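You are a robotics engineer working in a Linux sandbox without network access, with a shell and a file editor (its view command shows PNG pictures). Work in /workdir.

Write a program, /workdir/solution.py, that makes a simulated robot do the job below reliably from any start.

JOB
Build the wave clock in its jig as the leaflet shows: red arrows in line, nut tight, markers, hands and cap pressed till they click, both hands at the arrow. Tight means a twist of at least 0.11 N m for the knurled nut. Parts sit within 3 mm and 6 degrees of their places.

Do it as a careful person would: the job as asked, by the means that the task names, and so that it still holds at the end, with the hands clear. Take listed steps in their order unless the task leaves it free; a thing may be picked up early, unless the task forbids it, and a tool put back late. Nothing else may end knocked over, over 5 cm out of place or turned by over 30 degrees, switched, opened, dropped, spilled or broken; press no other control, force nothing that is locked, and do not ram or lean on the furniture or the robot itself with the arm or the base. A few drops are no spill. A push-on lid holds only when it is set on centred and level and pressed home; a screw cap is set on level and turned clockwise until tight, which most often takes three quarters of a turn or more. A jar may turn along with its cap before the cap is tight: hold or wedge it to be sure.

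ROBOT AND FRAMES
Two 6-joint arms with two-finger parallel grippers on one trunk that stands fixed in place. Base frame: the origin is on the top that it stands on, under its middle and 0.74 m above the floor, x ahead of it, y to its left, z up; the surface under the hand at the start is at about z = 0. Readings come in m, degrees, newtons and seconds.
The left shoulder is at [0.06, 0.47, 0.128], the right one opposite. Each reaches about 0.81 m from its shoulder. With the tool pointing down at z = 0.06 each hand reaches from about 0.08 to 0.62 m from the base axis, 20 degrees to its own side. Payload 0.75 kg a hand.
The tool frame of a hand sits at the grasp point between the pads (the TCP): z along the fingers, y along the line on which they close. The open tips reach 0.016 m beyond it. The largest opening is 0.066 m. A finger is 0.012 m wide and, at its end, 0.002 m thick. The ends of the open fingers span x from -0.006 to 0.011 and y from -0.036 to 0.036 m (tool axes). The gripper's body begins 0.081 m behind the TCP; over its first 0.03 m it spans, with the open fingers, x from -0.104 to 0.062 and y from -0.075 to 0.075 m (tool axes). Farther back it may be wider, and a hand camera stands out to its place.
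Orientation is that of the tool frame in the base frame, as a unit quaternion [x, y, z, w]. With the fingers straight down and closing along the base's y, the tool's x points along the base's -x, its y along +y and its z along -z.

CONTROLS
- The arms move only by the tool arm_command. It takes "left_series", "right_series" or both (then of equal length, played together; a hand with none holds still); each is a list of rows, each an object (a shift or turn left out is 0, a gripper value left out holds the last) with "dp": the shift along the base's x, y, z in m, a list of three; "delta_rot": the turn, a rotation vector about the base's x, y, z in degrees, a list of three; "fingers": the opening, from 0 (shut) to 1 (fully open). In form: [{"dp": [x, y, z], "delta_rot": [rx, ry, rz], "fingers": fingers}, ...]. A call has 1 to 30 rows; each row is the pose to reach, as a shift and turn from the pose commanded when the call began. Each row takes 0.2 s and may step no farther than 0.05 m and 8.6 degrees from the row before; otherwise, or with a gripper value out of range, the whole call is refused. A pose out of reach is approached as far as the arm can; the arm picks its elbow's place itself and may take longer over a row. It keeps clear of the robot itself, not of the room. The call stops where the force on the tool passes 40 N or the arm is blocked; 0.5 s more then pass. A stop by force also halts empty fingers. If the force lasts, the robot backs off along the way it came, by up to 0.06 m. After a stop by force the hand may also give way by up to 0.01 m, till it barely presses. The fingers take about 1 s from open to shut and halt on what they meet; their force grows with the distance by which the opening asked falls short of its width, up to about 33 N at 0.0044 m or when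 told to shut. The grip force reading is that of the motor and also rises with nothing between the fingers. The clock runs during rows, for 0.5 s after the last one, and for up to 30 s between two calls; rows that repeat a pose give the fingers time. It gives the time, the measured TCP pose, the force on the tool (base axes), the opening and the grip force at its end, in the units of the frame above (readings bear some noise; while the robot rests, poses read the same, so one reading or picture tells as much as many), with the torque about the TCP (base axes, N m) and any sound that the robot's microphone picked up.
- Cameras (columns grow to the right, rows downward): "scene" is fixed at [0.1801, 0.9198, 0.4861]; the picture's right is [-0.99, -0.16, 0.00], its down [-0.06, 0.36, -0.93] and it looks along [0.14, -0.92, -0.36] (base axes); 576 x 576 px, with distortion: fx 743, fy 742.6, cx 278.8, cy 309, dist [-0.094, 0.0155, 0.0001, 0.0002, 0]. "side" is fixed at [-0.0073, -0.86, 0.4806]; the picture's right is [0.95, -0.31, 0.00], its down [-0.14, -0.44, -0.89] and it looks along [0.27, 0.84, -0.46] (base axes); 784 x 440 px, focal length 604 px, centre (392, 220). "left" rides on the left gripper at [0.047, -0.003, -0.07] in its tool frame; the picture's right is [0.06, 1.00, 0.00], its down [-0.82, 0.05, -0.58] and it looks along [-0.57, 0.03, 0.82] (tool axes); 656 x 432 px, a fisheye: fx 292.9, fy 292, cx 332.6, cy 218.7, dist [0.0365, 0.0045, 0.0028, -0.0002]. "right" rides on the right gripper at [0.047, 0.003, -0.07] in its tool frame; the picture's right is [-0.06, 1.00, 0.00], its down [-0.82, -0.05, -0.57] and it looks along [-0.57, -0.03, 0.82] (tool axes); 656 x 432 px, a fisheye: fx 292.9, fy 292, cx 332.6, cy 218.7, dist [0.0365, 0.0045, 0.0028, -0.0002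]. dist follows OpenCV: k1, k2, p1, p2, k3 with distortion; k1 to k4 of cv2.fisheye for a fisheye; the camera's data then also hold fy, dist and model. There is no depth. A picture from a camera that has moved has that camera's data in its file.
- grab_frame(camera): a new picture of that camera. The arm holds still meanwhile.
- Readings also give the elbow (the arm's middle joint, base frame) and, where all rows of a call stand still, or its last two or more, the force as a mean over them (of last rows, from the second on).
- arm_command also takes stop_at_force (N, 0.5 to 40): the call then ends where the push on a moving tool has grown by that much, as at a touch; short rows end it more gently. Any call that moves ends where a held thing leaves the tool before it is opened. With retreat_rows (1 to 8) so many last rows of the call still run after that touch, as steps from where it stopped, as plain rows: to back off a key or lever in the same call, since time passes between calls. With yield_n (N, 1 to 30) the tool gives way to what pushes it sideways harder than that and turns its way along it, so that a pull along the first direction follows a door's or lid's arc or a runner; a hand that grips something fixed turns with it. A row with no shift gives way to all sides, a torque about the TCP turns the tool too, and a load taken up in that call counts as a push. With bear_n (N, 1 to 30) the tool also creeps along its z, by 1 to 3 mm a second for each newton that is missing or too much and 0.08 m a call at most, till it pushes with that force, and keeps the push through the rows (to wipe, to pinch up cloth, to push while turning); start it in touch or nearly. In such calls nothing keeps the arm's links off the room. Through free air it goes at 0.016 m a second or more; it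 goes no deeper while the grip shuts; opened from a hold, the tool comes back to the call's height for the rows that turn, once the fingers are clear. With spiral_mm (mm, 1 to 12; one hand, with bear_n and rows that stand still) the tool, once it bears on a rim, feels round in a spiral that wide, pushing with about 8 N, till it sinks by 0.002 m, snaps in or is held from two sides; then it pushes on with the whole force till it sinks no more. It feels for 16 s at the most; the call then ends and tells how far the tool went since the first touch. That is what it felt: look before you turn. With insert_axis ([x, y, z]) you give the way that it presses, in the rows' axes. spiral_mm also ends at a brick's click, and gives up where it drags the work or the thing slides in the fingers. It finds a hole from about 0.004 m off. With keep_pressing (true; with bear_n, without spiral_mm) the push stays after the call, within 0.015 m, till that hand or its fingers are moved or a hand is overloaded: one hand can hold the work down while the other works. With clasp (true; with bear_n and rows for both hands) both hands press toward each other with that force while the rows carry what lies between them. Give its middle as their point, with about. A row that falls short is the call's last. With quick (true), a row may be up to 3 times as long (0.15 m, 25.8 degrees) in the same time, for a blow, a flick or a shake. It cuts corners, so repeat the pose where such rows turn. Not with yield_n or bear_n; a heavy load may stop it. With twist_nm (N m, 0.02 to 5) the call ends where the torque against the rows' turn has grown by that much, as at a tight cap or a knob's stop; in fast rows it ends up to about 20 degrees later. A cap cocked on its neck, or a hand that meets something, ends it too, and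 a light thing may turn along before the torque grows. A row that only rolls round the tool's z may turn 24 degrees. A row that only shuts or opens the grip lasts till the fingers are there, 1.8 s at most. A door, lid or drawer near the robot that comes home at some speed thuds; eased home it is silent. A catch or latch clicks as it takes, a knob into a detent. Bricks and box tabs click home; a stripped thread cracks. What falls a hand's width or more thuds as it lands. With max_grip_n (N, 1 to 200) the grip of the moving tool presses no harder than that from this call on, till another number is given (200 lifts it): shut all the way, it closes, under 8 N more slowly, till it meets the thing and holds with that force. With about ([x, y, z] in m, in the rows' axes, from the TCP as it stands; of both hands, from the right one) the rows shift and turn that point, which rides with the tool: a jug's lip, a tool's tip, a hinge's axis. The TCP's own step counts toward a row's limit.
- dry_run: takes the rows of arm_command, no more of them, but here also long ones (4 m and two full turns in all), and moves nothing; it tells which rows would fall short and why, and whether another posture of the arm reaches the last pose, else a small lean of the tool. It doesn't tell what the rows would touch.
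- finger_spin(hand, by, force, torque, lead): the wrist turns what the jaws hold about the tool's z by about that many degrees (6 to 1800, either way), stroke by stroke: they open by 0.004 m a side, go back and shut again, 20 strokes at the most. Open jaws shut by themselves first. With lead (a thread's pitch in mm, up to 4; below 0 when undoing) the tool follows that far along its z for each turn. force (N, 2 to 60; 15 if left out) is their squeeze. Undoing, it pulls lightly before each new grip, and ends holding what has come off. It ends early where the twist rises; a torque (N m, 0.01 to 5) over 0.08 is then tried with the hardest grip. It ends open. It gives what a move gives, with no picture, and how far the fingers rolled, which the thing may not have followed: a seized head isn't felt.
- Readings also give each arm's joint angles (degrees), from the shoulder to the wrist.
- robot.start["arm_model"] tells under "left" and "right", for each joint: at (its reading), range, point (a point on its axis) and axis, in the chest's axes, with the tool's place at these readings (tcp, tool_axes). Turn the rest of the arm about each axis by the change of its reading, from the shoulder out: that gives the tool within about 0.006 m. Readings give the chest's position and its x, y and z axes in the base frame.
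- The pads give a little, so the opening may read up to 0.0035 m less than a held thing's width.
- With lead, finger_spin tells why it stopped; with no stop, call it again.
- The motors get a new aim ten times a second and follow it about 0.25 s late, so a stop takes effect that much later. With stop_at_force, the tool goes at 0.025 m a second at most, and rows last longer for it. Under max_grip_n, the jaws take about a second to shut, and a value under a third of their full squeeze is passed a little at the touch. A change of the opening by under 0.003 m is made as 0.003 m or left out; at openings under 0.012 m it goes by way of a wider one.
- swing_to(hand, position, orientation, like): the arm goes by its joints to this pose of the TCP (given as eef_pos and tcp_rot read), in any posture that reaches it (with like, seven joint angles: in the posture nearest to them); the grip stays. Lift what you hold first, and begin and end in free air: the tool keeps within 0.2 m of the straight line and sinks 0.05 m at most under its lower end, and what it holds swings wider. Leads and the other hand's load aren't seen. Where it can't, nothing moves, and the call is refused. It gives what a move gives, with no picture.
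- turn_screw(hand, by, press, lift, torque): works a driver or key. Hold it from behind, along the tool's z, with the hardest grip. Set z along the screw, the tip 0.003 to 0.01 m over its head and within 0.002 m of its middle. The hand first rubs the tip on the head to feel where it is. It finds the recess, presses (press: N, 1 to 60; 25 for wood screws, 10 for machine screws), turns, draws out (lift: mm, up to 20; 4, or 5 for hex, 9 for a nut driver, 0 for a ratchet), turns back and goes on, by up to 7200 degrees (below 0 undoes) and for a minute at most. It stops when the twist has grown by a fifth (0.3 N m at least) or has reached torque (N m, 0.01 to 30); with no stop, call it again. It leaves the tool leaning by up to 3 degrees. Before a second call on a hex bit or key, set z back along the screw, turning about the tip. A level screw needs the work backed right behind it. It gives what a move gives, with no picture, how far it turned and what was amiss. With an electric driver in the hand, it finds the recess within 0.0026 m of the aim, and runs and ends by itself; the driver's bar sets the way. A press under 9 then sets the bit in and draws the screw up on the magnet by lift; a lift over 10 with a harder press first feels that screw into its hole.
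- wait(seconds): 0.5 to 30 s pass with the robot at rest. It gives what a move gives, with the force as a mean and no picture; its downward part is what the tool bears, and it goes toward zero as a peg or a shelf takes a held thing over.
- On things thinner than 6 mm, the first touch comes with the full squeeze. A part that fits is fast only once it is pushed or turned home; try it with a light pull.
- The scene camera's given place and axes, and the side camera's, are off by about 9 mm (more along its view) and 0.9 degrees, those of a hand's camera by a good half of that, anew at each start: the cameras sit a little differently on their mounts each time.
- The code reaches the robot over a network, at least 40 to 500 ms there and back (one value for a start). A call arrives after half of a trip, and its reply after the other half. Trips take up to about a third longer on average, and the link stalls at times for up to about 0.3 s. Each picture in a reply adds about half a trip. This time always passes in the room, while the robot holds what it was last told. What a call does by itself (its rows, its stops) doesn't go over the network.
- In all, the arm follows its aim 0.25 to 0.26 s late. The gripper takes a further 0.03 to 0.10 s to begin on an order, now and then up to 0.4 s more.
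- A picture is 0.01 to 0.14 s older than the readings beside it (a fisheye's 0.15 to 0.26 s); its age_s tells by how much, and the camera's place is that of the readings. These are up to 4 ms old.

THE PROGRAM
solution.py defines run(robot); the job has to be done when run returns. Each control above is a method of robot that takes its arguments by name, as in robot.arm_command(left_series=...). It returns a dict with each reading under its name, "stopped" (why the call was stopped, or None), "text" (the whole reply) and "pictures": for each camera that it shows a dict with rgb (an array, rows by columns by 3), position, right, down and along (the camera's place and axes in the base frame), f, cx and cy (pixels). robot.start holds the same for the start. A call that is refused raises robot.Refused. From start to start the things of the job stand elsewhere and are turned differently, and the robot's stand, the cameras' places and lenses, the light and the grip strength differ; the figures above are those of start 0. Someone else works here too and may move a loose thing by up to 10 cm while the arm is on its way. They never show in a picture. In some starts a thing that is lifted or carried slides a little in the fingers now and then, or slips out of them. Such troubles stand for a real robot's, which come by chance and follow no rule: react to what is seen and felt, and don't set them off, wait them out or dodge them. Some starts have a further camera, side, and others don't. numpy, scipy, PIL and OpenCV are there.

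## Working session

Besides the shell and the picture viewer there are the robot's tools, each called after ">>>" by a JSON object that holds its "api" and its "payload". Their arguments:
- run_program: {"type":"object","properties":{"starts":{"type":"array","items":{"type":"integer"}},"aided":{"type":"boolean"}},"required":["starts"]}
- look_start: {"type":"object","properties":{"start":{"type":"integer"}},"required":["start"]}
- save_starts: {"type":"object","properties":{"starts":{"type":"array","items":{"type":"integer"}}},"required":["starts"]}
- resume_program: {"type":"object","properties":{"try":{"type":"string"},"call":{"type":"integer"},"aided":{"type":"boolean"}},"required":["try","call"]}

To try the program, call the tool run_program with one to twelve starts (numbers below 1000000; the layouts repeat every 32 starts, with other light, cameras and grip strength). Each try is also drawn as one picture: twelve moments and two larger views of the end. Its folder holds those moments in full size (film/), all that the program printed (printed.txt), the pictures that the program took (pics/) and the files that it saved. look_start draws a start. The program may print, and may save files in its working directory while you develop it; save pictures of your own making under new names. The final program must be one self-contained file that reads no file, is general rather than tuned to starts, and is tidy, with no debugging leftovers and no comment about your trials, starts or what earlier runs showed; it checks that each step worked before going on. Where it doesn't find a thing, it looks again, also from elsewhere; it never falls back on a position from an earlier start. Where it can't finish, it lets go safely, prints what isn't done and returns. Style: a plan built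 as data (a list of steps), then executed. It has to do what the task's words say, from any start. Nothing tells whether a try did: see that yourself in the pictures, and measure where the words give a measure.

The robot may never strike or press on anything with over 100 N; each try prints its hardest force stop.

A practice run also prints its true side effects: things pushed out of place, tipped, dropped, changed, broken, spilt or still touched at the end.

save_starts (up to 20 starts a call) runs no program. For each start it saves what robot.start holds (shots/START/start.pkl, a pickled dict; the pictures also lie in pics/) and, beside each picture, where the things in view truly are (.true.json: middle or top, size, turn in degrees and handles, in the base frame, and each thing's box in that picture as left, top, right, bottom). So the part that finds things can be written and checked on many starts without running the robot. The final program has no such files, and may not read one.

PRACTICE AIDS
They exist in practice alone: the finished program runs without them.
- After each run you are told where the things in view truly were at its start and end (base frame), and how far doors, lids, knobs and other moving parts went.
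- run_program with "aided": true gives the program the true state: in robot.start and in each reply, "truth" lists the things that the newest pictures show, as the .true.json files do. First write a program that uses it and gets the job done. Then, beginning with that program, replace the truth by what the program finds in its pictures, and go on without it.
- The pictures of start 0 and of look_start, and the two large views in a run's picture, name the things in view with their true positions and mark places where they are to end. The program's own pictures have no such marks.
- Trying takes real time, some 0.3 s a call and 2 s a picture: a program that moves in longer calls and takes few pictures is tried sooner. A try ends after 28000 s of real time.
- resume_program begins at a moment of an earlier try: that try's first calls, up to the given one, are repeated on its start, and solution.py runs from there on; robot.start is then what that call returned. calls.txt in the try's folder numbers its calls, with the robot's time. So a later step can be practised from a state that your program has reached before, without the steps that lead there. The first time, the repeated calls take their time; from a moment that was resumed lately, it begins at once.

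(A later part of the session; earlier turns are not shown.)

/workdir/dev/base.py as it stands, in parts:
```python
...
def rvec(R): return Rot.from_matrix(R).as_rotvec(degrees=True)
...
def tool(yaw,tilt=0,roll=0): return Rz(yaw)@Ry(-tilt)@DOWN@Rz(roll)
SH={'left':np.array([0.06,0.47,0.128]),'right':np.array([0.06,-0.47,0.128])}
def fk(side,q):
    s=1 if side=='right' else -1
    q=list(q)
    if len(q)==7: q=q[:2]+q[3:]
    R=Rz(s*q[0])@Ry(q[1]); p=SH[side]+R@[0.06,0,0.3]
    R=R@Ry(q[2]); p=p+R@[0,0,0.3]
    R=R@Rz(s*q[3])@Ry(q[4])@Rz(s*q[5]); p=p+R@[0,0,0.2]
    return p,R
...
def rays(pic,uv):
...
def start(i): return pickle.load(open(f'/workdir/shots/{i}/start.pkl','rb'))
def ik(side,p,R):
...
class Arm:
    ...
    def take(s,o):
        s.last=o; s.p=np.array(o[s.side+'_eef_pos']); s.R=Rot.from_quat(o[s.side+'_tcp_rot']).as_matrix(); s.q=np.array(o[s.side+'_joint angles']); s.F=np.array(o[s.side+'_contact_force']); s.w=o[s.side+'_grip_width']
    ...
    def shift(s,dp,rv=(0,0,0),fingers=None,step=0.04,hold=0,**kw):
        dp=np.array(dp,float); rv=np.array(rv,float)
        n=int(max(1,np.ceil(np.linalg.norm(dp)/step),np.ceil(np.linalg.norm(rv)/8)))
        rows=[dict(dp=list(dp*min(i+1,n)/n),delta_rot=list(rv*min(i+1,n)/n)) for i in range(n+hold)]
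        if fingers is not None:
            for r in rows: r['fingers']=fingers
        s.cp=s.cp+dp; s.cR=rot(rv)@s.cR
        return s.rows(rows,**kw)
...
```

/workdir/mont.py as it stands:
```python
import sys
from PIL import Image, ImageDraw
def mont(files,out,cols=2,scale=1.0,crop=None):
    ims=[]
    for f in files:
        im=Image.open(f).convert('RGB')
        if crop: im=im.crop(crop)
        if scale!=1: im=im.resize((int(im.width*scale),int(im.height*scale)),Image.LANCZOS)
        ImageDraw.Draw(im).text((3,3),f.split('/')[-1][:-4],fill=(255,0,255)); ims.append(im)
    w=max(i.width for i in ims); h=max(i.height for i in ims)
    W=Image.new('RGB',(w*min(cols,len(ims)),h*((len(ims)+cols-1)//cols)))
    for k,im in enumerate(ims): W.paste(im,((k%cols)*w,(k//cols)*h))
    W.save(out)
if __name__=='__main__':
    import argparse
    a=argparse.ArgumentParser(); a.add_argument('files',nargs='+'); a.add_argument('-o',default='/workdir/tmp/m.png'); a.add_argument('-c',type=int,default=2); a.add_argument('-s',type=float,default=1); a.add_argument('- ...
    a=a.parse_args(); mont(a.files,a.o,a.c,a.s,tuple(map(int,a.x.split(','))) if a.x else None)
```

```bash
cd /workdir/runs/004_start0; cut -c1-150 printed.txt | head -58 | grep -v '^0\.\|^-0'; cd pics; python3 - <<'EOF'
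import glob
from PIL import Image, ImageDraw
fs=sorted(f for f in glob.glob('*.png') if not f.startswith('000'))
print(fs)
W=Image.new('RGB',(5*330,3*330))
for k,f in enumerate(fs):
    im=Image.open(f).crop((168,90,498,420)).rotate(180); ImageDraw.Draw(im).text((3,3),f,fill=(255,0,255)); W.paste(im,((k//3)*330,(k%3)*330))
W.save('/workdir/tmp/m.png')
EOF
```

```text
left go [0.45 0.25 0.28] err [-5.   1.7 -3.6] [ 0.5  0.5 -0.4] F [-5.2  4.  -2.3] None []
left go [0.6173 0.1586 0.215 ] err [ 1.6 -5.2 -5.4] [-0.1  0.4  0.4] F [-10.1   6.5  -4.2] None []
left go [0.5798 0.1576 0.1603] err [  5.2   2.4 -11. ] [0.2 0.3 0.3] F [13.5 -8.   1.4] None []
left go [0.5341 0.1588 0.0903] err [-5.4  2.3  3.2] [ 0.   0.5 -0.5] F [ 9.3 -6.1 -1.4] None []
left go [0.5351 0.0917 0.0903] err [-1.5  0.9  9.9] [-0.8 -1.2 -0.1] F [-7.8  6.9 -2.7] None []
left go [0.5772 0.0918 0.1541] err [ 3.  -0.8 -1.9] [0.2 0.5 0.3] F [-10.    8.4  -2.9] None []
left go [0.615  0.0929 0.2046] err [  2.4  -4.8 -16.1] [ 0.8  1.1 -0.7] F [ 13.8 -10.5   3.4] None []
left go [0.6141 0.0265 0.1902] err [-3.1 -0.1  6.4] [-0.4 -0.4 -0.1] F [ 6.7 -7.4  1.9] None []
left go [0.573  0.0267 0.1407] err [ 2.8  6.3 15.1] [-0.8 -1.6  0.7] F [-7.1  6.4 -1.9] None []
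left go [0.5344 0.025  0.0872] err [ 0.6 -0.5 -0.2] [ 0.  -0.1 -0.2] F [-5.   5.1 -0.6] None []
left go [0.42 0.25 0.28] err [ 0.4 -8.8 -1. ] [ 0.1  0.2 -0.4] F [ 6.2 -3.6  1. ] None []
left go [0.35 0.45 0.25] err [-0.3  7.   4.6] [-0.1 -0.2  0.8] F [4.9 0.3 1.1] None []
right go [ 0.45 -0.25  0.28] err [-5.  -1.8 -3.4] [-0.5  0.8  0.3] F [-5.4 -4.7 -3.7] None []
right go [ 0.617  -0.1777  0.215 ] err [ 0.  -1.9 -3.4] [ 0.2  0.3 -0.4] F [-11.5  -6.2  -3.6] None []
right go [ 0.5796 -0.1767  0.1603] err [3.2 2.7 8.4] [ 0.8 -1.2  0. ] F [2.  1.3 1.5] None []
right go [ 0.5337 -0.1779  0.0903] err [ -1.5  -1.8 -16.3] [-1.1  1.9  0.2] F [11.   7.4 -1.3] None []
right go [ 0.535  -0.1013  0.0903] err [-0.9 -0.5  8.8] [ 0.8 -1.   0. ] F [-9.2 -7.5 -1.1] None []
right go [ 0.577  -0.1014  0.1541] err [0.7 1.8 0.5] [-0.1  0.1  0.2] F [-7.1 -4.8 -3. ] None []
right go [ 0.6148 -0.1024  0.2046] err [  1.1   2.3 -18.6] [-0.9  1.2  0.1] F [15.1 10.   3.5] None []
right go [ 0.42 -0.25  0.28] err [ 5.8  0.3 18.9] [ 0.2 -1.9  0.1] F [5.3 3.7 2.4] None []
right go [ 0.35 -0.45  0.25] err [-1.5 -1.1  4.1] [ 0.1 -0.7 -0.9] F [6.9 0.7 2.7] None []
left go [0.33 0.05 0.12] err [-2.2  3.1 -0.3] [ 0.3 -0.   0.2] F [-4.5  7.  -1.4] None []
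0 1 [-1.5  2.2 -0.4] [0.16 0.05 0.13] [-5.4  7.3 -1.2] [57.3 29.6  0.  68.1 -0.1 82.5  0.4]
0 1 [-1.2  1.7 -0.6] [ 0.1  -0.05  0.13] [-5.5  8.3 -1.1] [57.3 29.7  0.  67.9 -0.1 82.6  0.4]
0 1 [-1.   1.5 -0.7] [ 0.26 -0.01  0.03] [-5.1  7.4 -1.5] [57.3 29.8  0.  67.9 -0.1 82.6  0.2]
0 1 [ 0.4  1.2 -0.9] [ 0.1  -0.05  0.03] [-5.   7.1 -2.3] [57.2 30.   0.  67.6 -0.1 82.6  0.1]
0 1 [ 0.8  1.1 -0.9] [ 0.1  -0.05  0.03] [-6.1  7.7 -1.9] [57.2 30.   0.  67.4 -0.1 82.7  0.1]
0 1 [ 2.1  1.5 -1.4] [ 0.26 -0.01  0.03] [-4.5  7.9 -1.8] [57.  30.2  0.  67.2 -0.1 82.8  0. ]
0 1 [ 3.6  1.8 -1.6] [ 0.1  -0.05  0.03] [-6.6  7.6 -1.7] [56.9 30.3  0.  67.1 -0.1 82.8 -0.2]
0 1 [ 4.   0.7 -1.8] [ 0.26 -0.01  0.03] [-5.5  7.2 -2.2] [56.8 30.6  0.  66.7 -0.1 82.9 -0.2]
0 -1 [ 4.1  0.7 -1.8] [0.21 0.15 0.03] [-1.1 -0.4  1.4] [56.8 30.6  0.  66.7 -0.1 82.9 -0.2]
0 -1 [ 4.1  0.7 -1.9] [0.21 0.15 0.03] [ 1.1 -2.   0.9] [56.8 30.6  0.  66.7 -0.1 82.9 -0.2]
0 -1 [ 4.   0.8 -2. ] [0.21 0.15 0.03] [ 0.7 -3.3  1.8] [56.8 30.6  0.  66.7 -0.1 82.9 -0.2]
0 -1 [ 3.6  1.7 -2.8] [0.37 0.19 0.03] [ 2.5 -3.6  2.3] [56.8 30.6  0.  66.9 -0.1 82.9 -0.2]
0 -1 [ 2.6  1.4 -3.6] [0.42 0.29 0.03] [ 3.8 -5.4  1.3] [56.9 30.6  0.  67.  -0.1 82.9 -0.1]
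0 -1 [ 1.1  1.8 -5.3] [0.73 0.39 0.03] [ 4.2 -5.1  1.7] [57.  30.6  0.  67.4 -0.1 82.8  0. ]
0 -1 [ 0.   2.3 -7.1] [0.89 0.43 0.03] [ 4.6 -6.9  1.6] [57.1 30.6  0.  67.7 -0.1 82.7  0.1]
0 -1 [-1.   1.8 -7.8] [0.73 0.39 0.13] [ 5.2 -6.2  1.1] [57.3 30.6  0.  67.8 -0.1 82.6  0.3]
1 1 [-1.7  1.9 -8.2] [0.89 0.43 0.03] [ 4.6 -6.8  1.2] [57.3 30.6  0.  68.   0.  82.5  0.3]
1 1 [ -2.6   2.9 -10.6] [1.15 0.68 0.03] [ 5.3 -7.9 -0.2] [57.3 30.6  0.  68.5  0.  82.3  0.3]
1 1 [ -2.6   3.  -10.5] [1.15 0.68 0.03] [ 6.2 -9.   0.6] [57.3 30.5  0.  68.5  0.  82.3  0.3]
1 1 [ -3.4   4.5 -12.6] [1.31 0.72 0.03] [ 6.7 -9.9  0.5] [57.3 30.4  0.  69.1  0.  82.   0.3]
1 1 [ -3.6   4.9 -12.4] [1.31 0.72 0.03] [  5.8 -11.    0. ] [57.3 30.3  0.  69.2  0.  82.   0.3]
['003_left.png', '005_left.png', '008_left.png', '010_left.png', '012_left.png', '014_left.png', '016_left.png', '019_left.png', '021_left.png', '027_right.png', '029_right.png', '032_right.png', '034_right.png', '036_right.png', '038_right.png']
```

View /workdir/tmp/m.png

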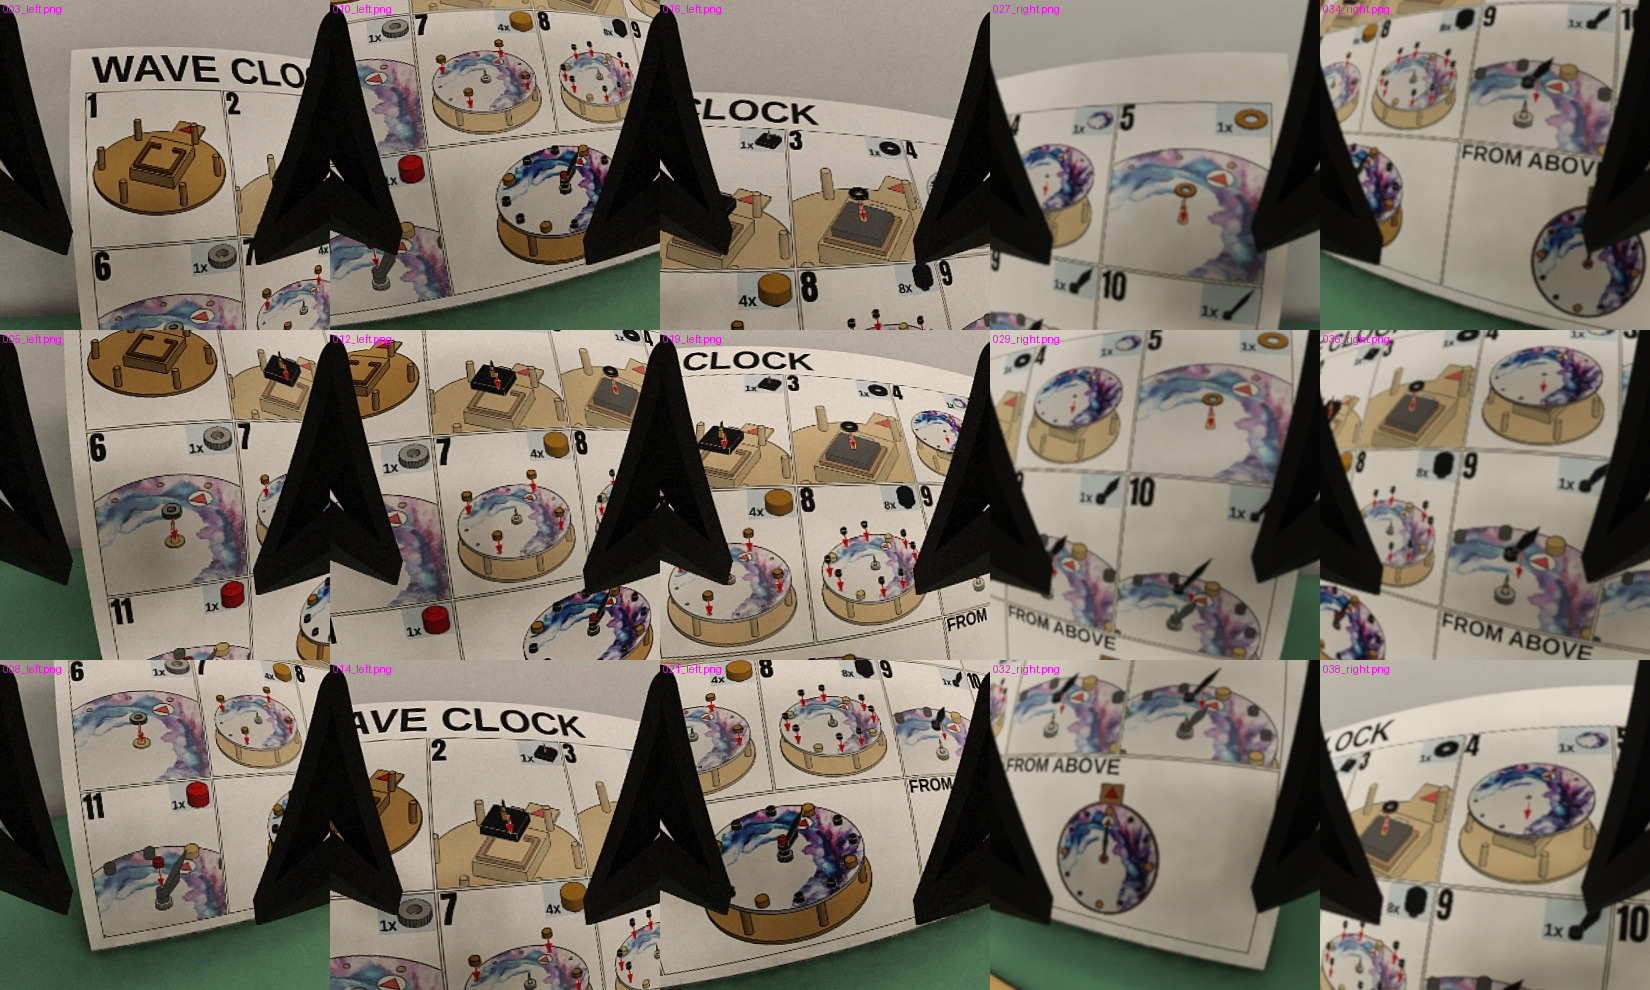

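```bash
cd /workdir
cat > solution.py <<'EOF'
import sys,time; sys.path.insert(0,'/workdir/dev')
from base import *
def run(robot):
    t0=time.time(); print('t0',t0)
    L=Arm(robot,'left'); R=Arm(robot,'right'); log=[]
    rng=np.random.default_rng(int(L.p[2]*1e4))
    def rec(A,tag): log.append((A.side,tag,A.cp.copy(),A.cR.copy(),A.q.copy(),A.p.copy(),A.R.copy(),A.F.copy(),np.array(A.last[A.side+'_ft_torque']),A.last['clock']))
    for A,poses in ((L,[([0.32,0.08,0.15],tool(-57,0)),([0.3,0.3,0.15],tool(-30,0))]),(R,[([0.28,0.0,0.14],tool(65,30)),([0.3,-0.22,0.1],tool(45,10))])):
        for p,Rt in poses:
            A.shift(np.array(p)-A.cp,rvec(Rt@A.cR.T)); rec(A,'big')
            q0=ik(A.side,p,Rt)
            for k in range(30):
                sc=[1.5,0.5,0.5][k%3]
                qc=(q0 if k%3==0 else qc)+rng.normal(size=6)*sc*np.array([1,1,1,2,2,2])
                pc,Rc=fk(A.side,qc)
                A.shift(pc-A.cp,rvec(Rc@A.cR.T)); rec(A,'j')
                if k%10==9: A.take(robot.wait(seconds=2)); rec(A,'w')
        p=np.array([0.35,SH[A.side][1]*0.9,0.25])
        o=robot.swing_to(hand=A.side,position=list(p),orientation=list(Rot.from_matrix(tool(0)).as_quat())); A.take(o); A.cp=p; A.cR=tool(0); rec(A,'swing')
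        print([k for k in o if not k.startswith(('left','right','chest'))], A.p, rvec(A.R@tool(0).T))
        q0=ik(A.side,p,tool(0))
        for k in range(8):
            pc,Rc=fk(A.side,q0+(-1)**k*2); A.shift(pc-A.cp,rvec(Rc@A.cR.T)); rec(A,'s')
    pickle.dump(log,open('log.pkl','wb'))
    print('t',time.time()-t0)
EOF
```

```text
(no output)
```

>>> {"api": "run_program", "payload": {"starts": [1,2,3,4]}}

```text
start 1: the program ran to its end; ended at 159 s after 154 calls; force stops 0; side effects: none; picture: runs/005_start1/film.png
truly, at the start (base frame, m): clock movement middle [0.328, -0.421, 0.027], turned 110.0 degrees; poured clock dial middle [0.346, 0.338, 0.043], turned -99.0 degrees; rubber washer middle [0.506, -0.157, 0.018], turned -105.0 degrees; brass washer middle [0.49, -0.215, 0.017], turned -105.0 degrees; knurled nut middle [0.475, -0.272, 0.019], turned -105.0 degrees; large hour marker middle [0.218, -0.036, 0.008], turned 97.0 degrees; large hour marker middle [0.155, -0.118, 0.008], turned -105.0 degrees; large hour marker middle [0.104, -0.207, 0.008], turned 88.0 degrees; large hour marker middle [0.065, -0.21, 0.008], turned -158.0 degrees; small hour marker middle [0.391, -0.152, 0.008], turned -68.0 degrees; small hour marker middle [0.292, -0.17, 0.014], turned -90.0 degrees; small hour marker middle [0.292, -0.21, 0.014], turned -90.0 degrees; small hour marker middle [0.287, -0.352, 0.008], turned -19.0 degrees; small hour marker middle [0.324, -0.095, 0.006], turned -2.0 degrees; small hour marker middle [0.461, -0.047, 0.008], turned 10.0 degrees; small hour marker middle [0.332, -0.21, 0.014], turned -90.0 degrees
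truly, at the end (base frame, m): clock movement middle [0.328, -0.421, 0.027], turned 110.0 degrees; poured clock dial middle [0.346, 0.338, 0.043], turned -99.0 degrees; rubber washer middle [0.506, -0.157, 0.018], turned -105.0 degrees; brass washer middle [0.49, -0.215, 0.017], turned -105.0 degrees; knurled nut middle [0.475, -0.272, 0.019], turned -105.0 degrees; large hour marker middle [0.218, -0.036, 0.008], turned 97.0 degrees; large hour marker middle [0.155, -0.118, 0.008], turned -105.0 degrees; large hour marker middle [0.104, -0.207, 0.008], turned 88.0 degrees; large hour marker middle [0.065, -0.21, 0.008], turned -158.0 degrees; small hour marker middle [0.391, -0.152, 0.008], turned -68.0 degrees; small hour marker middle [0.292, -0.17, 0.014], turned -90.0 degrees; small hour marker middle [0.292, -0.21, 0.014], turned -90.0 degrees; small hour marker middle [0.287, -0.352, 0.008], turned -19.0 degrees; small hour marker middle [0.324, -0.095, 0.006], turned -2.0 degrees; small hour marker middle [0.461, -0.047, 0.008], turned 10.0 degrees; small hour marker middle [0.332, -0.21, 0.014], turned -90.0 degrees
t0 1798577354.4260118
['stopped', 'text', 'clock', 'pictures'] [0.3499 0.4214 0.2395] [ 0.2292  1.9479 -0.3437]
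['stopped', 'text', 'clock', 'pictures'] [ 0.3495 -0.4217  0.2387] [-0.3437  1.8333  0.3437]
t 84.24822402000427

start 2: the program ran to its end; ended at 168 s after 154 calls; force stops 0; side effects: none; picture: runs/005_start2/film.png
truly, at the start (base frame, m): clock movement middle [0.246, -0.394, 0.027], turned 149.0 degrees; poured clock dial middle [0.294, 0.398, 0.043], turned -117.0 degrees; rubber washer middle [0.372, -0.121, 0.018], turned -94.0 degrees; brass washer middle [0.368, -0.181, 0.017], turned -94.0 degrees; knurled nut middle [0.364, -0.241, 0.019], turned -94.0 degrees; large hour marker middle [0.149, -0.03, 0.008], turned 157.0 degrees; large hour marker middle [0.152, -0.13, 0.014], turned -97.0 degrees; large hour marker middle [0.147, -0.17, 0.014], turned -97.0 degrees; large hour marker middle [0.142, -0.209, 0.014], turned -97.0 degrees; small hour marker middle [0.145, 0.083, 0.008], turned -9.0 degrees; small hour marker middle [0.197, -0.096, 0.014], turned -94.0 degrees; small hour marker middle [0.187, -0.174, 0.014], turned -97.0 degrees; small hour marker middle [0.182, -0.214, 0.014], turned -97.0 degrees; small hour marker middle [0.305, 0.051, 0.014], turned 47.0 degrees; small hour marker middle [0.366, -0.045, 0.008], turned -56.0 degrees; small hour marker middle [0.226, -0.179, 0.014], turned -97.0 degrees
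truly, at the end (base frame, m): clock movement middle [0.246, -0.394, 0.027], turned 149.0 degrees; poured clock dial middle [0.294, 0.398, 0.043], turned -117.0 degrees; rubber washer middle [0.372, -0.121, 0.018], turned -94.0 degrees; brass washer middle [0.368, -0.181, 0.017], turned -94.0 degrees; knurled nut middle [0.364, -0.241, 0.019], turned -94.0 degrees; large hour marker middle [0.149, -0.03, 0.008], turned 157.0 degrees; large hour marker middle [0.152, -0.13, 0.014], turned -97.0 degrees; large hour marker middle [0.147, -0.17, 0.014], turned -97.0 degrees; large hour marker middle [0.142, -0.209, 0.014], turned -97.0 degrees; small hour marker middle [0.145, 0.083, 0.008], turned -9.0 degrees; small hour marker middle [0.197, -0.096, 0.014], turned -94.0 degrees; small hour marker middle [0.187, -0.174, 0.014], turned -97.0 degrees; small hour marker middle [0.182, -0.214, 0.014], turned -97.0 degrees; small hour marker middle [0.305, 0.051, 0.014], turned 47.0 degrees; small hour marker middle [0.366, -0.045, 0.008], turned -56.0 degrees; small hour marker middle [0.226, -0.179, 0.014], turned -97.0 degrees
t0 1798577354.3738081
['stopped', 'text', 'clock', 'pictures'] [0.3496 0.4218 0.2406] [ 0.1146  1.4896 -0.4583]
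['stopped', 'text', 'clock', 'pictures'] [ 0.3499 -0.422   0.2401] [-0.1146  1.4896  0.2292]
t 88.53411531448364

start 3: the program ran to its end; ended at 202 s after 154 calls; force stops 0; side effects: none; picture: runs/005_start3/film.png
truly, at the start (base frame, m): clock movement middle [0.15, -0.28, 0.027], turned 168.0 degrees; poured clock dial middle [0.315, 0.283, 0.043], turned -134.0 degrees; rubber washer middle [0.401, -0.156, 0.018], turned -90.0 degrees; brass washer middle [0.401, -0.216, 0.017], turned -90.0 degrees; knurled nut middle [0.401, -0.276, 0.019], turned -90.0 degrees; large hour marker middle [0.226, -0.069, 0.008], turned 33.0 degrees; large hour marker middle [0.107, -0.005, 0.008], turned -82.0 degrees; large hour marker middle [0.076, -0.178, 0.008], turned -141.0 degrees; large hour marker middle [0.252, -0.25, 0.014], turned -90.0 degrees; small hour marker middle [0.207, 0.035, 0.008], turned 12.0 degrees; small hour marker middle [0.292, -0.17, 0.014], turned -90.0 degrees; small hour marker middle [0.292, -0.21, 0.014], turned -90.0 degrees; small hour marker middle [0.292, -0.25, 0.014], turned -90.0 degrees; small hour marker middle [0.28, -0.089, 0.008], turned -31.0 degrees; small hour marker middle [0.332, -0.17, 0.014], turned -90.0 degrees; small hour marker middle [0.332, -0.21, 0.014], turned -90.0 degrees
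truly, at the end (base frame, m): clock movement middle [0.15, -0.28, 0.027], turned 168.0 degrees; poured clock dial middle [0.315, 0.283, 0.043], turned -134.0 degrees; rubber washer middle [0.401, -0.156, 0.018], turned -90.0 degrees; brass washer middle [0.401, -0.216, 0.017], turned -90.0 degrees; knurled nut middle [0.401, -0.276, 0.019], turned -90.0 degrees; large hour marker middle [0.226, -0.069, 0.008], turned 33.0 degrees; large hour marker middle [0.107, -0.005, 0.008], turned -82.0 degrees; large hour marker middle [0.076, -0.178, 0.008], turned -141.0 degrees; large hour marker middle [0.252, -0.25, 0.014], turned -90.0 degrees; small hour marker middle [0.207, 0.035, 0.008], turned 12.0 degrees; small hour marker middle [0.292, -0.17, 0.014], turned -90.0 degrees; small hour marker middle [0.292, -0.21, 0.014], turned -90.0 degrees; small hour marker middle [0.292, -0.25, 0.014], turned -90.0 degrees; small hour marker middle [0.28, -0.089, 0.008], turned -31.0 degrees; small hour marker middle [0.332, -0.17, 0.014], turned -90.0 degrees; small hour marker middle [0.332, -0.21, 0.014], turned -90.0 degrees
t0 1798577354.372825
['stopped', 'text', 'clock', 'pictures'] [0.3504 0.4228 0.2398] [ 0.6875  1.7187 -0.3437]
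['stopped', 'text', 'clock', 'pictures'] [ 0.35   -0.4232  0.2399] [-0.5729  1.6042  0.3437]
t 101.94857263565063

start 4: the program ran to its end; ended at 186 s after 154 calls; force stops 0; side effects: none; picture: runs/005_start4/film.png
truly, at the start (base frame, m): clock movement middle [0.288, -0.407, 0.027], turned -147.0 degrees; poured clock dial middle [0.288, 0.282, 0.043], turned -117.0 degrees; rubber washer middle [0.473, -0.167, 0.018], turned -62.0 degrees; brass washer middle [0.501, -0.22, 0.017], turned -62.0 degrees; knurled nut middle [0.529, -0.273, 0.019], turned -62.0 degrees; large hour marker middle [0.244, -0.066, 0.008], turned -68.0 degrees; large hour marker middle [0.312, -0.174, 0.014], turned -87.0 degrees; large hour marker middle [0.287, -0.216, 0.008], turned -51.0 degrees; large hour marker middle [0.251, -0.135, 0.008], turned 177.0 degrees; small hour marker middle [0.223, 0.006, 0.008], turned 115.0 degrees; small hour marker middle [0.338, -0.097, 0.006], turned -176.0 degrees; small hour marker middle [0.354, -0.212, 0.014], turned -87.0 degrees; small hour marker middle [0.356, -0.252, 0.014], turned -87.0 degrees; small hour marker middle [0.39, -0.13, 0.014], turned -87.0 degrees; small hour marker middle [0.392, -0.17, 0.014], turned -87.0 degrees; small hour marker middle [0.394, -0.21, 0.014], turned -87.0 degrees
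truly, at the end (base frame, m): clock movement middle [0.288, -0.407, 0.027], turned -147.0 degrees; poured clock dial middle [0.288, 0.282, 0.043], turned -117.0 degrees; rubber washer middle [0.473, -0.167, 0.018], turned -62.0 degrees; brass washer middle [0.501, -0.22, 0.017], turned -62.0 degrees; knurled nut middle [0.529, -0.273, 0.019], turned -62.0 degrees; large hour marker middle [0.244, -0.066, 0.008], turned -68.0 degrees; large hour marker middle [0.312, -0.174, 0.014], turned -87.0 degrees; large hour marker middle [0.287, -0.216, 0.008], turned -51.0 degrees; large hour marker middle [0.251, -0.135, 0.008], turned 177.0 degrees; small hour marker middle [0.223, 0.006, 0.008], turned 115.0 degrees; small hour marker middle [0.338, -0.097, 0.006], turned -176.0 degrees; small hour marker middle [0.354, -0.212, 0.014], turned -87.0 degrees; small hour marker middle [0.356, -0.252, 0.014], turned -87.0 degrees; small hour marker middle [0.39, -0.13, 0.014], turned -87.0 degrees; small hour marker middle [0.392, -0.17, 0.014], turned -87.0 degrees; small hour marker middle [0.394, -0.21, 0.014], turned -87.0 degrees
t0 1798577354.3723962
['stopped', 'text', 'clock', 'pictures'] [0.3502 0.4223 0.2402] [ 0.4583  1.7187 -0.2292]
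['stopped', 'text', 'clock', 'pictures'] [ 0.3502 -0.4223  0.2391] [-0.3437  1.7187  0.3437]
t 94.3687539100647
```

```bash
cd /workdir/dev; cat > an1.py <<'EOF'
from base import *
def jac(side,q):
    p,R=fk(side,q); J=np.zeros((6,6))
    for i in range(6):
        d=np.zeros(6); d[i]=1e-3; p2,R2=fk(side,q+d); J[:3,i]=(p2-p)/np.radians(1e-3); J[3:,i]=rvec(R2@R.T)/1e-3
    return J
import matplotlib
EOF
python3 -c "import matplotlib; print(matplotlib.__version__)"; pip list 2>/dev/null | head -40; sed -i '$d' an1.py; cat >> an1.py <<'EOF'
if __name__=='__main__':
  for st in (1,2,3,4):
    log=pickle.load(open(f'../runs/005_start{st}/log.pkl','rb'))
    for side in SH:
        E=[];D=[];T=[];tags=[];prev=None;Q=[]
        for sd,tag,cp,cR,q,p,R,F,M,t in log:
            if sd!=side: continue
            q=np.delete(q,2); qc=ik(side,cp,cR)
            E.append(q-qc); D.append(q-prev if prev is not None else q*0); prev=q; T.append(jac(side,q).T@np.r_[F,M]); tags.append(tag);Q.append(q)
        E,D,T,tags,Q=map(np.array,(E,D,T,tags,Q))
        print(st,side)
        for j in range(6):
            s=''
            for seg in (slice(1,34),slice(35,68),slice(69,None)):
                e=E[seg,j]; d=D[seg,j]; m=tags[seg]!='w'
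                up=e[(d>0.25)&m]; dn=e[(d<-0.25)&m]
                s+=' | up %.2f±%.2f dn %.2f±%.2f'%(up.mean(),up.std(),dn.mean(),dn.std())
            A=np.c_[E[1:34,j],np.ones(33)]; c=np.linalg.lstsq(A,T[1:34,j],rcond=None)[0]
            print('  j',j,s,' kp %.2f res %.2f'%(c[0],(A@c-T[1:34,j]).std()),'creep',np.abs(D[tags=='w',j]).max().round(2))
        if st==2: break
    if st==2: break
EOF
python3 an1.py
```

```text
1 left
  j 0  | up -0.12±0.11 dn 0.09±0.12 | up -0.22±0.10 dn 0.07±0.17 | up -0.23±0.29 dn -0.08±0.40  kp 0.52 res 0.22 creep 0.1
  j 1  | up -0.24±0.23 dn 1.33±0.15 | up -0.67±0.28 dn 0.43±0.19 | up 0.27±0.08 dn 1.34±0.22  kp 0.57 res 0.70 creep 0.1
  j 2  | up 0.13±0.22 dn 0.76±0.19 | up -0.11±0.24 dn 0.63±0.21 | up -0.16±0.09 dn 0.74±0.34  kp 1.82 res 1.25 creep 0.3
  j 3  | up -0.24±0.12 dn 0.24±0.15 | up -0.27±0.13 dn 0.19±0.18 | up -0.23±0.08 dn 0.20±0.07  kp 0.16 res 0.11 creep 0.0
  j 4  | up -0.42±0.18 dn 0.05±0.33 | up -0.10±0.16 dn 0.30±0.28 | up -0.28±0.12 dn 0.27±0.15  kp -0.03 res 0.98 creep 0.1
  j 5  | up -0.16±0.15 dn 0.13±0.18 | up -0.17±0.16 dn 0.17±0.29 | up -0.38±0.38 dn 0.02±0.36  kp 0.05 res 0.02 creep 0.2
1 right
  j 0  | up -0.26±0.17 dn -0.03±0.15 | up -0.14±0.16 dn 0.10±0.20 | up 0.02±0.29 dn 0.54±0.15  kp 0.24 res 0.25 creep 0.1
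  j 1  | up -0.36±0.08 dn 1.43±0.16 | up -0.57±0.18 dn 0.68±0.05 | up -0.33±0.19 dn 0.87±0.15  kp 1.04 res 0.66 creep 0.1
  j 2  | up 0.30±0.11 dn 1.14±0.29 | up 0.03±0.17 dn 0.67±0.10 | up 0.49±0.30 dn 1.46±0.23  kp 2.97 res 0.71 creep 0.2
  j 3  | up 0.22±0.27 dn 0.58±0.25 | up -0.09±0.15 dn 0.47±0.24 | up -0.33±0.08 dn 0.12±0.04  kp 0.04 res 0.06 creep 0.3
  j 4  | up -0.60±0.19 dn -0.20±0.13 | up -0.29±0.23 dn 0.18±0.25 | up -0.38±0.19 dn 0.10±0.23  kp 0.84 res 0.79 creep 0.3
  j 5  | up -0.51±0.23 dn -0.43±0.22 | up -0.42±0.32 dn -0.19±0.23 | up -0.01±0.29 dn 0.57±0.15  kp 0.01 res 0.04 creep 0.1
2 left
  j 0  | up 0.03±0.12 dn 0.12±0.13 | up 0.04±0.09 dn 0.11±0.11 | up -0.18±0.35 dn 0.14±0.40  kp 0.32 res 0.27 creep 0.0
  j 1  | up -0.06±0.41 dn 1.11±0.25 | up -0.76±0.12 dn 0.31±0.13 | up 0.17±0.29 dn 1.02±0.04  kp 0.47 res 0.80 creep 0.1
  j 2  | up 0.22±0.40 dn 0.93±0.19 | up -0.28±0.19 dn 0.61±0.24 | up -0.16±0.32 dn 0.89±0.25  kp 1.58 res 1.47 creep 0.2
  j 3  | up -0.19±0.12 dn 0.06±0.15 | up -0.27±0.18 dn 0.08±0.15 | up -0.33±0.08 dn 0.02±0.19  kp 0.16 res 0.13 creep 0.2
  j 4  | up -0.60±0.17 dn -0.12±0.22 | up -0.07±0.14 dn 0.49±0.22 | up -0.20±0.22 dn 0.42±0.22  kp 1.95 res 0.92 creep 0.1
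  j 5  | up -0.15±0.19 dn 0.12±0.24 | up -0.25±0.27 dn 0.28±0.19 | up -0.41±0.31 dn 0.17±0.33  kp 0.01 res 0.02 creep 0.0Traceback (most recent call last):
  File "<string>", line 1, in <module>
    import matplotlib; print(matplotlib.__version__)
    ^^^^^^^^^^^^^^^^^
ModuleNotFoundError: No module named 'matplotlib'
```

```bash
cd /workdir/dev; python3 - <<'EOF'
from an1 import *
np.set_printoptions(precision=2,floatmode='fixed',sign=' ')
log=pickle.load(open(f'../runs/005_start1/log.pkl','rb'))
prev=None;pc=None
for k,(sd,tag,cp,cR,q,p,R,F,M,t) in enumerate(log):
    if sd!='left' or 26<k<67: continue
    q=np.delete(q,2); qc=ik(sd,cp,cR)
    print(tag[0],'dqc',qc-pc if pc is not None else q*0,'e',q-qc,'tau',(jac(sd,q).T@np.r_[F,M])[:5],t); prev=q;pc=qc
EOF
```

```text
b dqc [ 0.00  0.00  0.00  0.00  0.00 -0.00] e [-0.01 -0.75  1.51  0.20 -0.76  0.09] tau [-0.22  1.09  2.66 -0.13  1.45] 2.8
j dqc [-0.71 -1.19 -0.17  1.92 -0.97 -0.99] e [ 0.00  0.65  0.98 -0.12 -0.09 -0.02] tau [-0.12  1.12  0.80 -0.16  0.20] 3.6
j dqc [-0.62 -0.02  0.67 -1.02  0.64  0.28] e [-0.08  0.67  0.21  0.40 -0.33 -0.41] tau [ 0.21 -0.06 -1.99  0.21 -1.68] 4.4
j dqc [-0.94  0.23  0.15  0.71  0.49 -1.52] e [ 0.17  0.45  0.37 -0.21 -0.22  0.42] tau [ 0.11 -0.11 -1.34  0.05 -1.14] 5.2
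j dqc [ 1.49 -0.22 -0.52 -5.38 -0.34  4.86] e [-0.12  0.66  0.88  0.37 -0.37 -0.24] tau [-0.23  0.61 -0.79 -0.03 -0.83] 6.0
j dqc [-0.61 -0.07 -1.46  0.50 -0.94  0.15] e [ 0.19  0.73  1.04 -0.14 -0.03 -0.20] tau [ 0.20  1.34  0.70  0.07  0.01] 7.0
j dqc [ 0.20 -0.09 -0.33 -2.00  0.10 -2.33] e [-0.01  0.83  0.58  0.47 -0.03 -0.17] tau [-0.25  1.55  1.47  0.04  0.28] 7.8
j dqc [ 3.01  1.80  1.24  2.56  6.76  3.61] e [-0.22 -0.57  0.13 -0.20 -0.49 -0.37] tau [ 0.09 -0.72 -0.91 -0.06 -0.48] 8.8
j dqc [-0.94 -1.25  0.03 -0.74 -0.91 -0.19] e [-0.08  0.68  0.20  0.14  0.12 -0.19] tau [ 0.01  0.91 -0.16  0.07 -0.51] 9.6
j dqc [ 0.23  0.37  0.43  1.08 -1.89 -1.49] e [-0.41  0.31 -0.23 -0.14  0.52  0.11] tau [-0.00 -0.11 -0.04 -0.11  0.14] 10.5
j dqc [-0.46 -0.45  0.44 -0.65 -3.33 -3.43] e [ 0.05  0.76 -0.67  0.11  0.55  0.04] tau [ 0.30 -0.15 -1.40  0.19 -0.93] 11.3
w dqc [ 0.00  0.00  0.00  0.00  0.00  0.00] e [-0.05  0.76 -0.57  0.11  0.55  0.04] tau [-0.13 -0.66 -1.43  0.01 -0.70] 13.8
j dqc [ 0.70 -0.37  0.99  0.74 -0.09  0.14] e [-0.25  1.13  0.04 -0.13 -0.16 -0.11] tau [ 0.39 -0.33 -2.46  0.00 -1.81] 14.6
j dqc [-0.94 -0.37  0.32  0.87 -0.68 -0.76] e [ 0.09  1.39 -0.18 -0.10  0.42 -0.04] tau [ 0.28  0.22 -2.09  0.05 -1.67] 15.4
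j dqc [-1.82  2.02 -1.56  1.19 -1.92  2.40] e [ 0.02 -0.32  0.68 -0.39  0.14 -0.34] tau [-0.31  0.93  2.62 -0.21  1.79] 16.2
j dqc [-0.50  0.27 -0.38  1.86  1.24 -0.12] e [ 0.21 -0.19  0.56 -0.35 -0.19  0.08] tau [ 0.48  0.42  2.30  0.11  1.51] 17.0
j dqc [-1.01  0.20  0.02 -1.55  3.02  1.60] e [-0.08 -0.19  0.44  0.19 -0.81 -0.22] tau [-0.01 -0.25  0.74  0.06  0.60] 17.8
j dqc [ 6.24 -2.57 -0.17 -0.12 -4.44 -1.73] e [-0.02  1.48  0.61  0.11  0.43  0.21] tau [-0.04  1.66  0.58  0.02 -0.24] 18.8
j dqc [ 0.36 -0.50 -0.21 -1.80  0.24 -0.04] e [-0.28  1.18  0.71  0.31 -0.31  0.15] tau [-0.08  1.18 -0.20  0.01 -0.72] 19.6
j dqc [ 0.58  0.37  0.59 -1.02 -0.32 -0.56] e [-0.26  0.71  0.52  0.43 -0.49  0.01] tau [-0.04 -0.72 -2.48  0.03 -1.52] 20.4
j dqc [-3.70  1.95  0.65 -1.10  5.98 -1.17] e [ 0.04 -0.34  0.16  0.23 -0.56  0.08] tau [-0.10 -1.09 -0.83 -0.01 -0.22] 21.3
j dqc [ 0.16  0.13 -0.35  0.43 -0.48 -0.06] e [-0.12 -0.17  0.51  0.00  0.02  0.14] tau [-0.53 -0.14  1.08 -0.29  1.07] 22.1
w dqc [ 0.00  0.00  0.00  0.00  0.00  0.00] e [-0.12 -0.07  0.51  0.00  0.02  0.14] tau [-0.10  0.43  1.31 -0.05  0.95] 24.7
j dqc [ 0.73 -0.26  0.56  0.76  0.00 -2.38] e [-0.04  0.19 -0.04 -0.16  0.01  0.42] tau [-0.40  0.36  1.61 -0.21  1.01] 25.5
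j dqc [-1.35 -0.37 -2.98  4.04  2.51  2.20] e [ 0.31  0.56  0.74 -0.40 -0.50 -0.18] tau [ 0.39  1.00  2.00  0.05  0.98] 26.3
j dqc [-0.06  0.07  0.11 -1.30 -0.14 -0.28] e [ 0.37  0.49  0.42  0.20 -0.26  0.20] tau [ 0.24  0.47  0.67  0.24  0.34] 27.1
j dqc [ 0.25  0.17  0.22 -0.21  0.47 -0.70] e [ 0.12  0.32  0.30  0.21 -0.63  0.30] tau [-0.08 -0.45 -1.52  0.11 -1.13] 27.8
w dqc [-22.08 -27.71  41.54   3.22 -18.39  11.66] e [-0.20  0.13  0.06 -0.31  0.06  0.14] tau [-0.20 -0.15 -1.72 -0.11 -0.88] 69.6
s dqc [-25.29  -7.06 -14.12  -3.01  22.64   0.75] e [ 0.29  1.29  0.79  0.10 -0.08 -0.11] tau [-0.23  0.99  0.43 -0.08 -0.54] 70.9
s dqc [ 2.00  2.00  2.00  2.00  2.00  2.00] e [-0.41  0.29 -0.11 -0.30 -0.08 -0.71] tau [ 0.10 -0.81 -0.81 -0.02 -0.09] 71.7
s dqc [-4.00 -4.00 -4.00 -4.00 -4.00 -4.00] e [-0.71  1.09  1.19  0.10  0.12 -0.51] tau [ 0.28  1.28  0.90  0.32 -0.05] 72.7
s dqc [ 4.00  4.00  4.00  4.00  4.00  4.00] e [-0.61  0.19 -0.11 -0.30 -0.38 -0.81] tau [-0.27 -0.60 -0.67 -0.21 -0.21] 73.7
s dqc [-4.00 -4.00 -4.00 -4.00 -4.00 -4.00] e [-0.01  1.29  0.89  0.20  0.12 -0.01] tau [-0.13  1.13  0.77  0.01 -0.04] 74.7
s dqc [ 4.00  4.00  4.00  4.00  4.00  4.00] e [ 0.09  0.19 -0.11 -0.20 -0.28 -0.01] tau [-0.15 -0.56 -0.52 -0.18 -0.13] 75.7
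s dqc [-4.00 -4.00 -4.00 -4.00 -4.00 -4.00] e [ 0.39  1.69  0.29  0.30  0.42  0.49] tau [ 0.04  1.21  0.98  0.14  0.06] 76.6
s dqc [ 4.00  4.00  4.00  4.00  4.00  4.00] e [-0.01  0.39 -0.31 -0.10 -0.38 -0.01] tau [-0.17 -0.62 -0.74 -0.16 -0.23] 77.6
s dqc [-4.00 -4.00 -4.00 -4.00 -4.00 -4.00] e [-0.01  1.29  0.59  0.20  0.42  0.09] tau [ 0.05  1.27  0.93  0.12 -0.00] 78.6
```

```bash
cd /workdir/dev; python3 - <<'EOF'
from base import *
W=np.zeros((4*170,8*200,3),np.uint8)
for i in range(32):
    s=start(i); o=[]
    for c in ('left','right'):
        g=cv2.cvtColor(s['pictures'][c]['rgb'],cv2.COLOR_RGB2GRAY).astype(float)
        prof=g[330:400,120:260]; gr=np.abs(np.diff(cv2.blur(prof,(1,3)),axis=1)).max(1); amp=prof.max(1)-prof.min(1)
        o.append('%s w%.1f n%.1f b%d f%d'%(c[0],np.median(amp/gr),(g-cv2.blur(g,(5,5)))[340:400,290:370].std(),g[340:400,290:370].mean(),g[230:260,130:160].mean()))
    print(i,*o,end=' | ' if i%2==0 else '\n')
    W[(i//8)*170:(i//8+1)*170,(i%8)*200:(i%8+1)*200]=cv2.resize(s['pictures']['right']['rgb'][:400,100:570],(200,170),interpolation=cv2.INTER_AREA)
cv2.imwrite('../tmp/m.png',W[:,:,::-1])
EOF
```

```text
0 l w1.8 n2.1 b154 f12 r w3.4 n0.8 b158 f12 | 1 l w2.3 n1.2 b126 f6 r w3.3 n0.7 b152 f17
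2 l w2.9 n1.7 b163 f41 r w3.0 n2.1 b117 f13 | 3 l w3.4 n0.9 b172 f16 r w2.5 n0.8 b164 f16
4 l w3.2 n1.6 b131 f6 r w3.4 n0.7 b159 f10 | 5 l w2.3 n0.8 b154 f63 r w2.2 n1.6 b165 f12
6 l w3.1 n16.3 b185 f40 r w3.0 n1.0 b146 f34 | 7 l w1.8 n0.6 b121 f24 r w1.9 n0.7 b147 f11
8 l w2.2 n2.0 b127 f15 r w2.2 n1.8 b153 f13 | 9 l w1.9 n0.6 b157 f9 r w2.4 n1.3 b167 f13
10 l w4.1 n8.9 b160 f15 r w2.2 n2.1 b152 f11 | 11 l w2.5 n1.4 b133 f10 r w2.7 n0.7 b162 f33
12 l w3.3 n1.5 b140 f48 r w2.3 n0.7 b159 f10 | 13 l w2.7 n1.1 b128 f8 r w1.8 n0.7 b159 f12
14 l w3.5 n0.7 b140 f10 r w1.8 n1.4 b158 f12 | 15 l w2.6 n1.0 b146 f10 r w2.3 n0.9 b144 f18
16 l w3.4 n0.7 b120 f10 r w1.7 n1.6 b145 f10 | 17 l w3.4 n1.3 b125 f28 r w1.9 n0.7 b168 f15
18 l w2.7 n1.4 b157 f38 r w3.3 n1.1 b133 f11 | 19 l w3.2 n1.9 b158 f9 r w2.7 n1.3 b135 f7
20 l w3.1 n0.9 b142 f7 r w1.9 n1.6 b146 f10 | 21 l w3.2 n0.9 b128 f6 r w2.2 n1.5 b151 f10
22 l w4.2 n1.7 b153 f15 r w2.2 n2.1 b150 f12 | 23 l w2.7 n0.7 b132 f18 r w2.4 n0.7 b129 f9
24 l w1.9 n1.5 b146 f11 r w2.6 n2.2 b155 f13 | 25 l w3.1 n1.9 b174 f52 r w2.4 n1.9 b148 f11
26 l w2.5 n1.3 b179 f34 r w2.1 n1.4 b143 f11 | 27 l w3.9 n2.1 b138 f22 r w2.2 n1.0 b156 f17
28 l w2.6 n1.3 b159 f10 r w1.8 n0.8 b188 f17 | 29 l w2.1 n1.6 b154 f8 r w2.5 n1.2 b185 f17
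30 l w3.8 n1.2 b184 f11 r w2.3 n1.4 b204 f19 | 31 l w2.1 n1.7 b145 f11 r w2.4 n2.1 b129 f13
```

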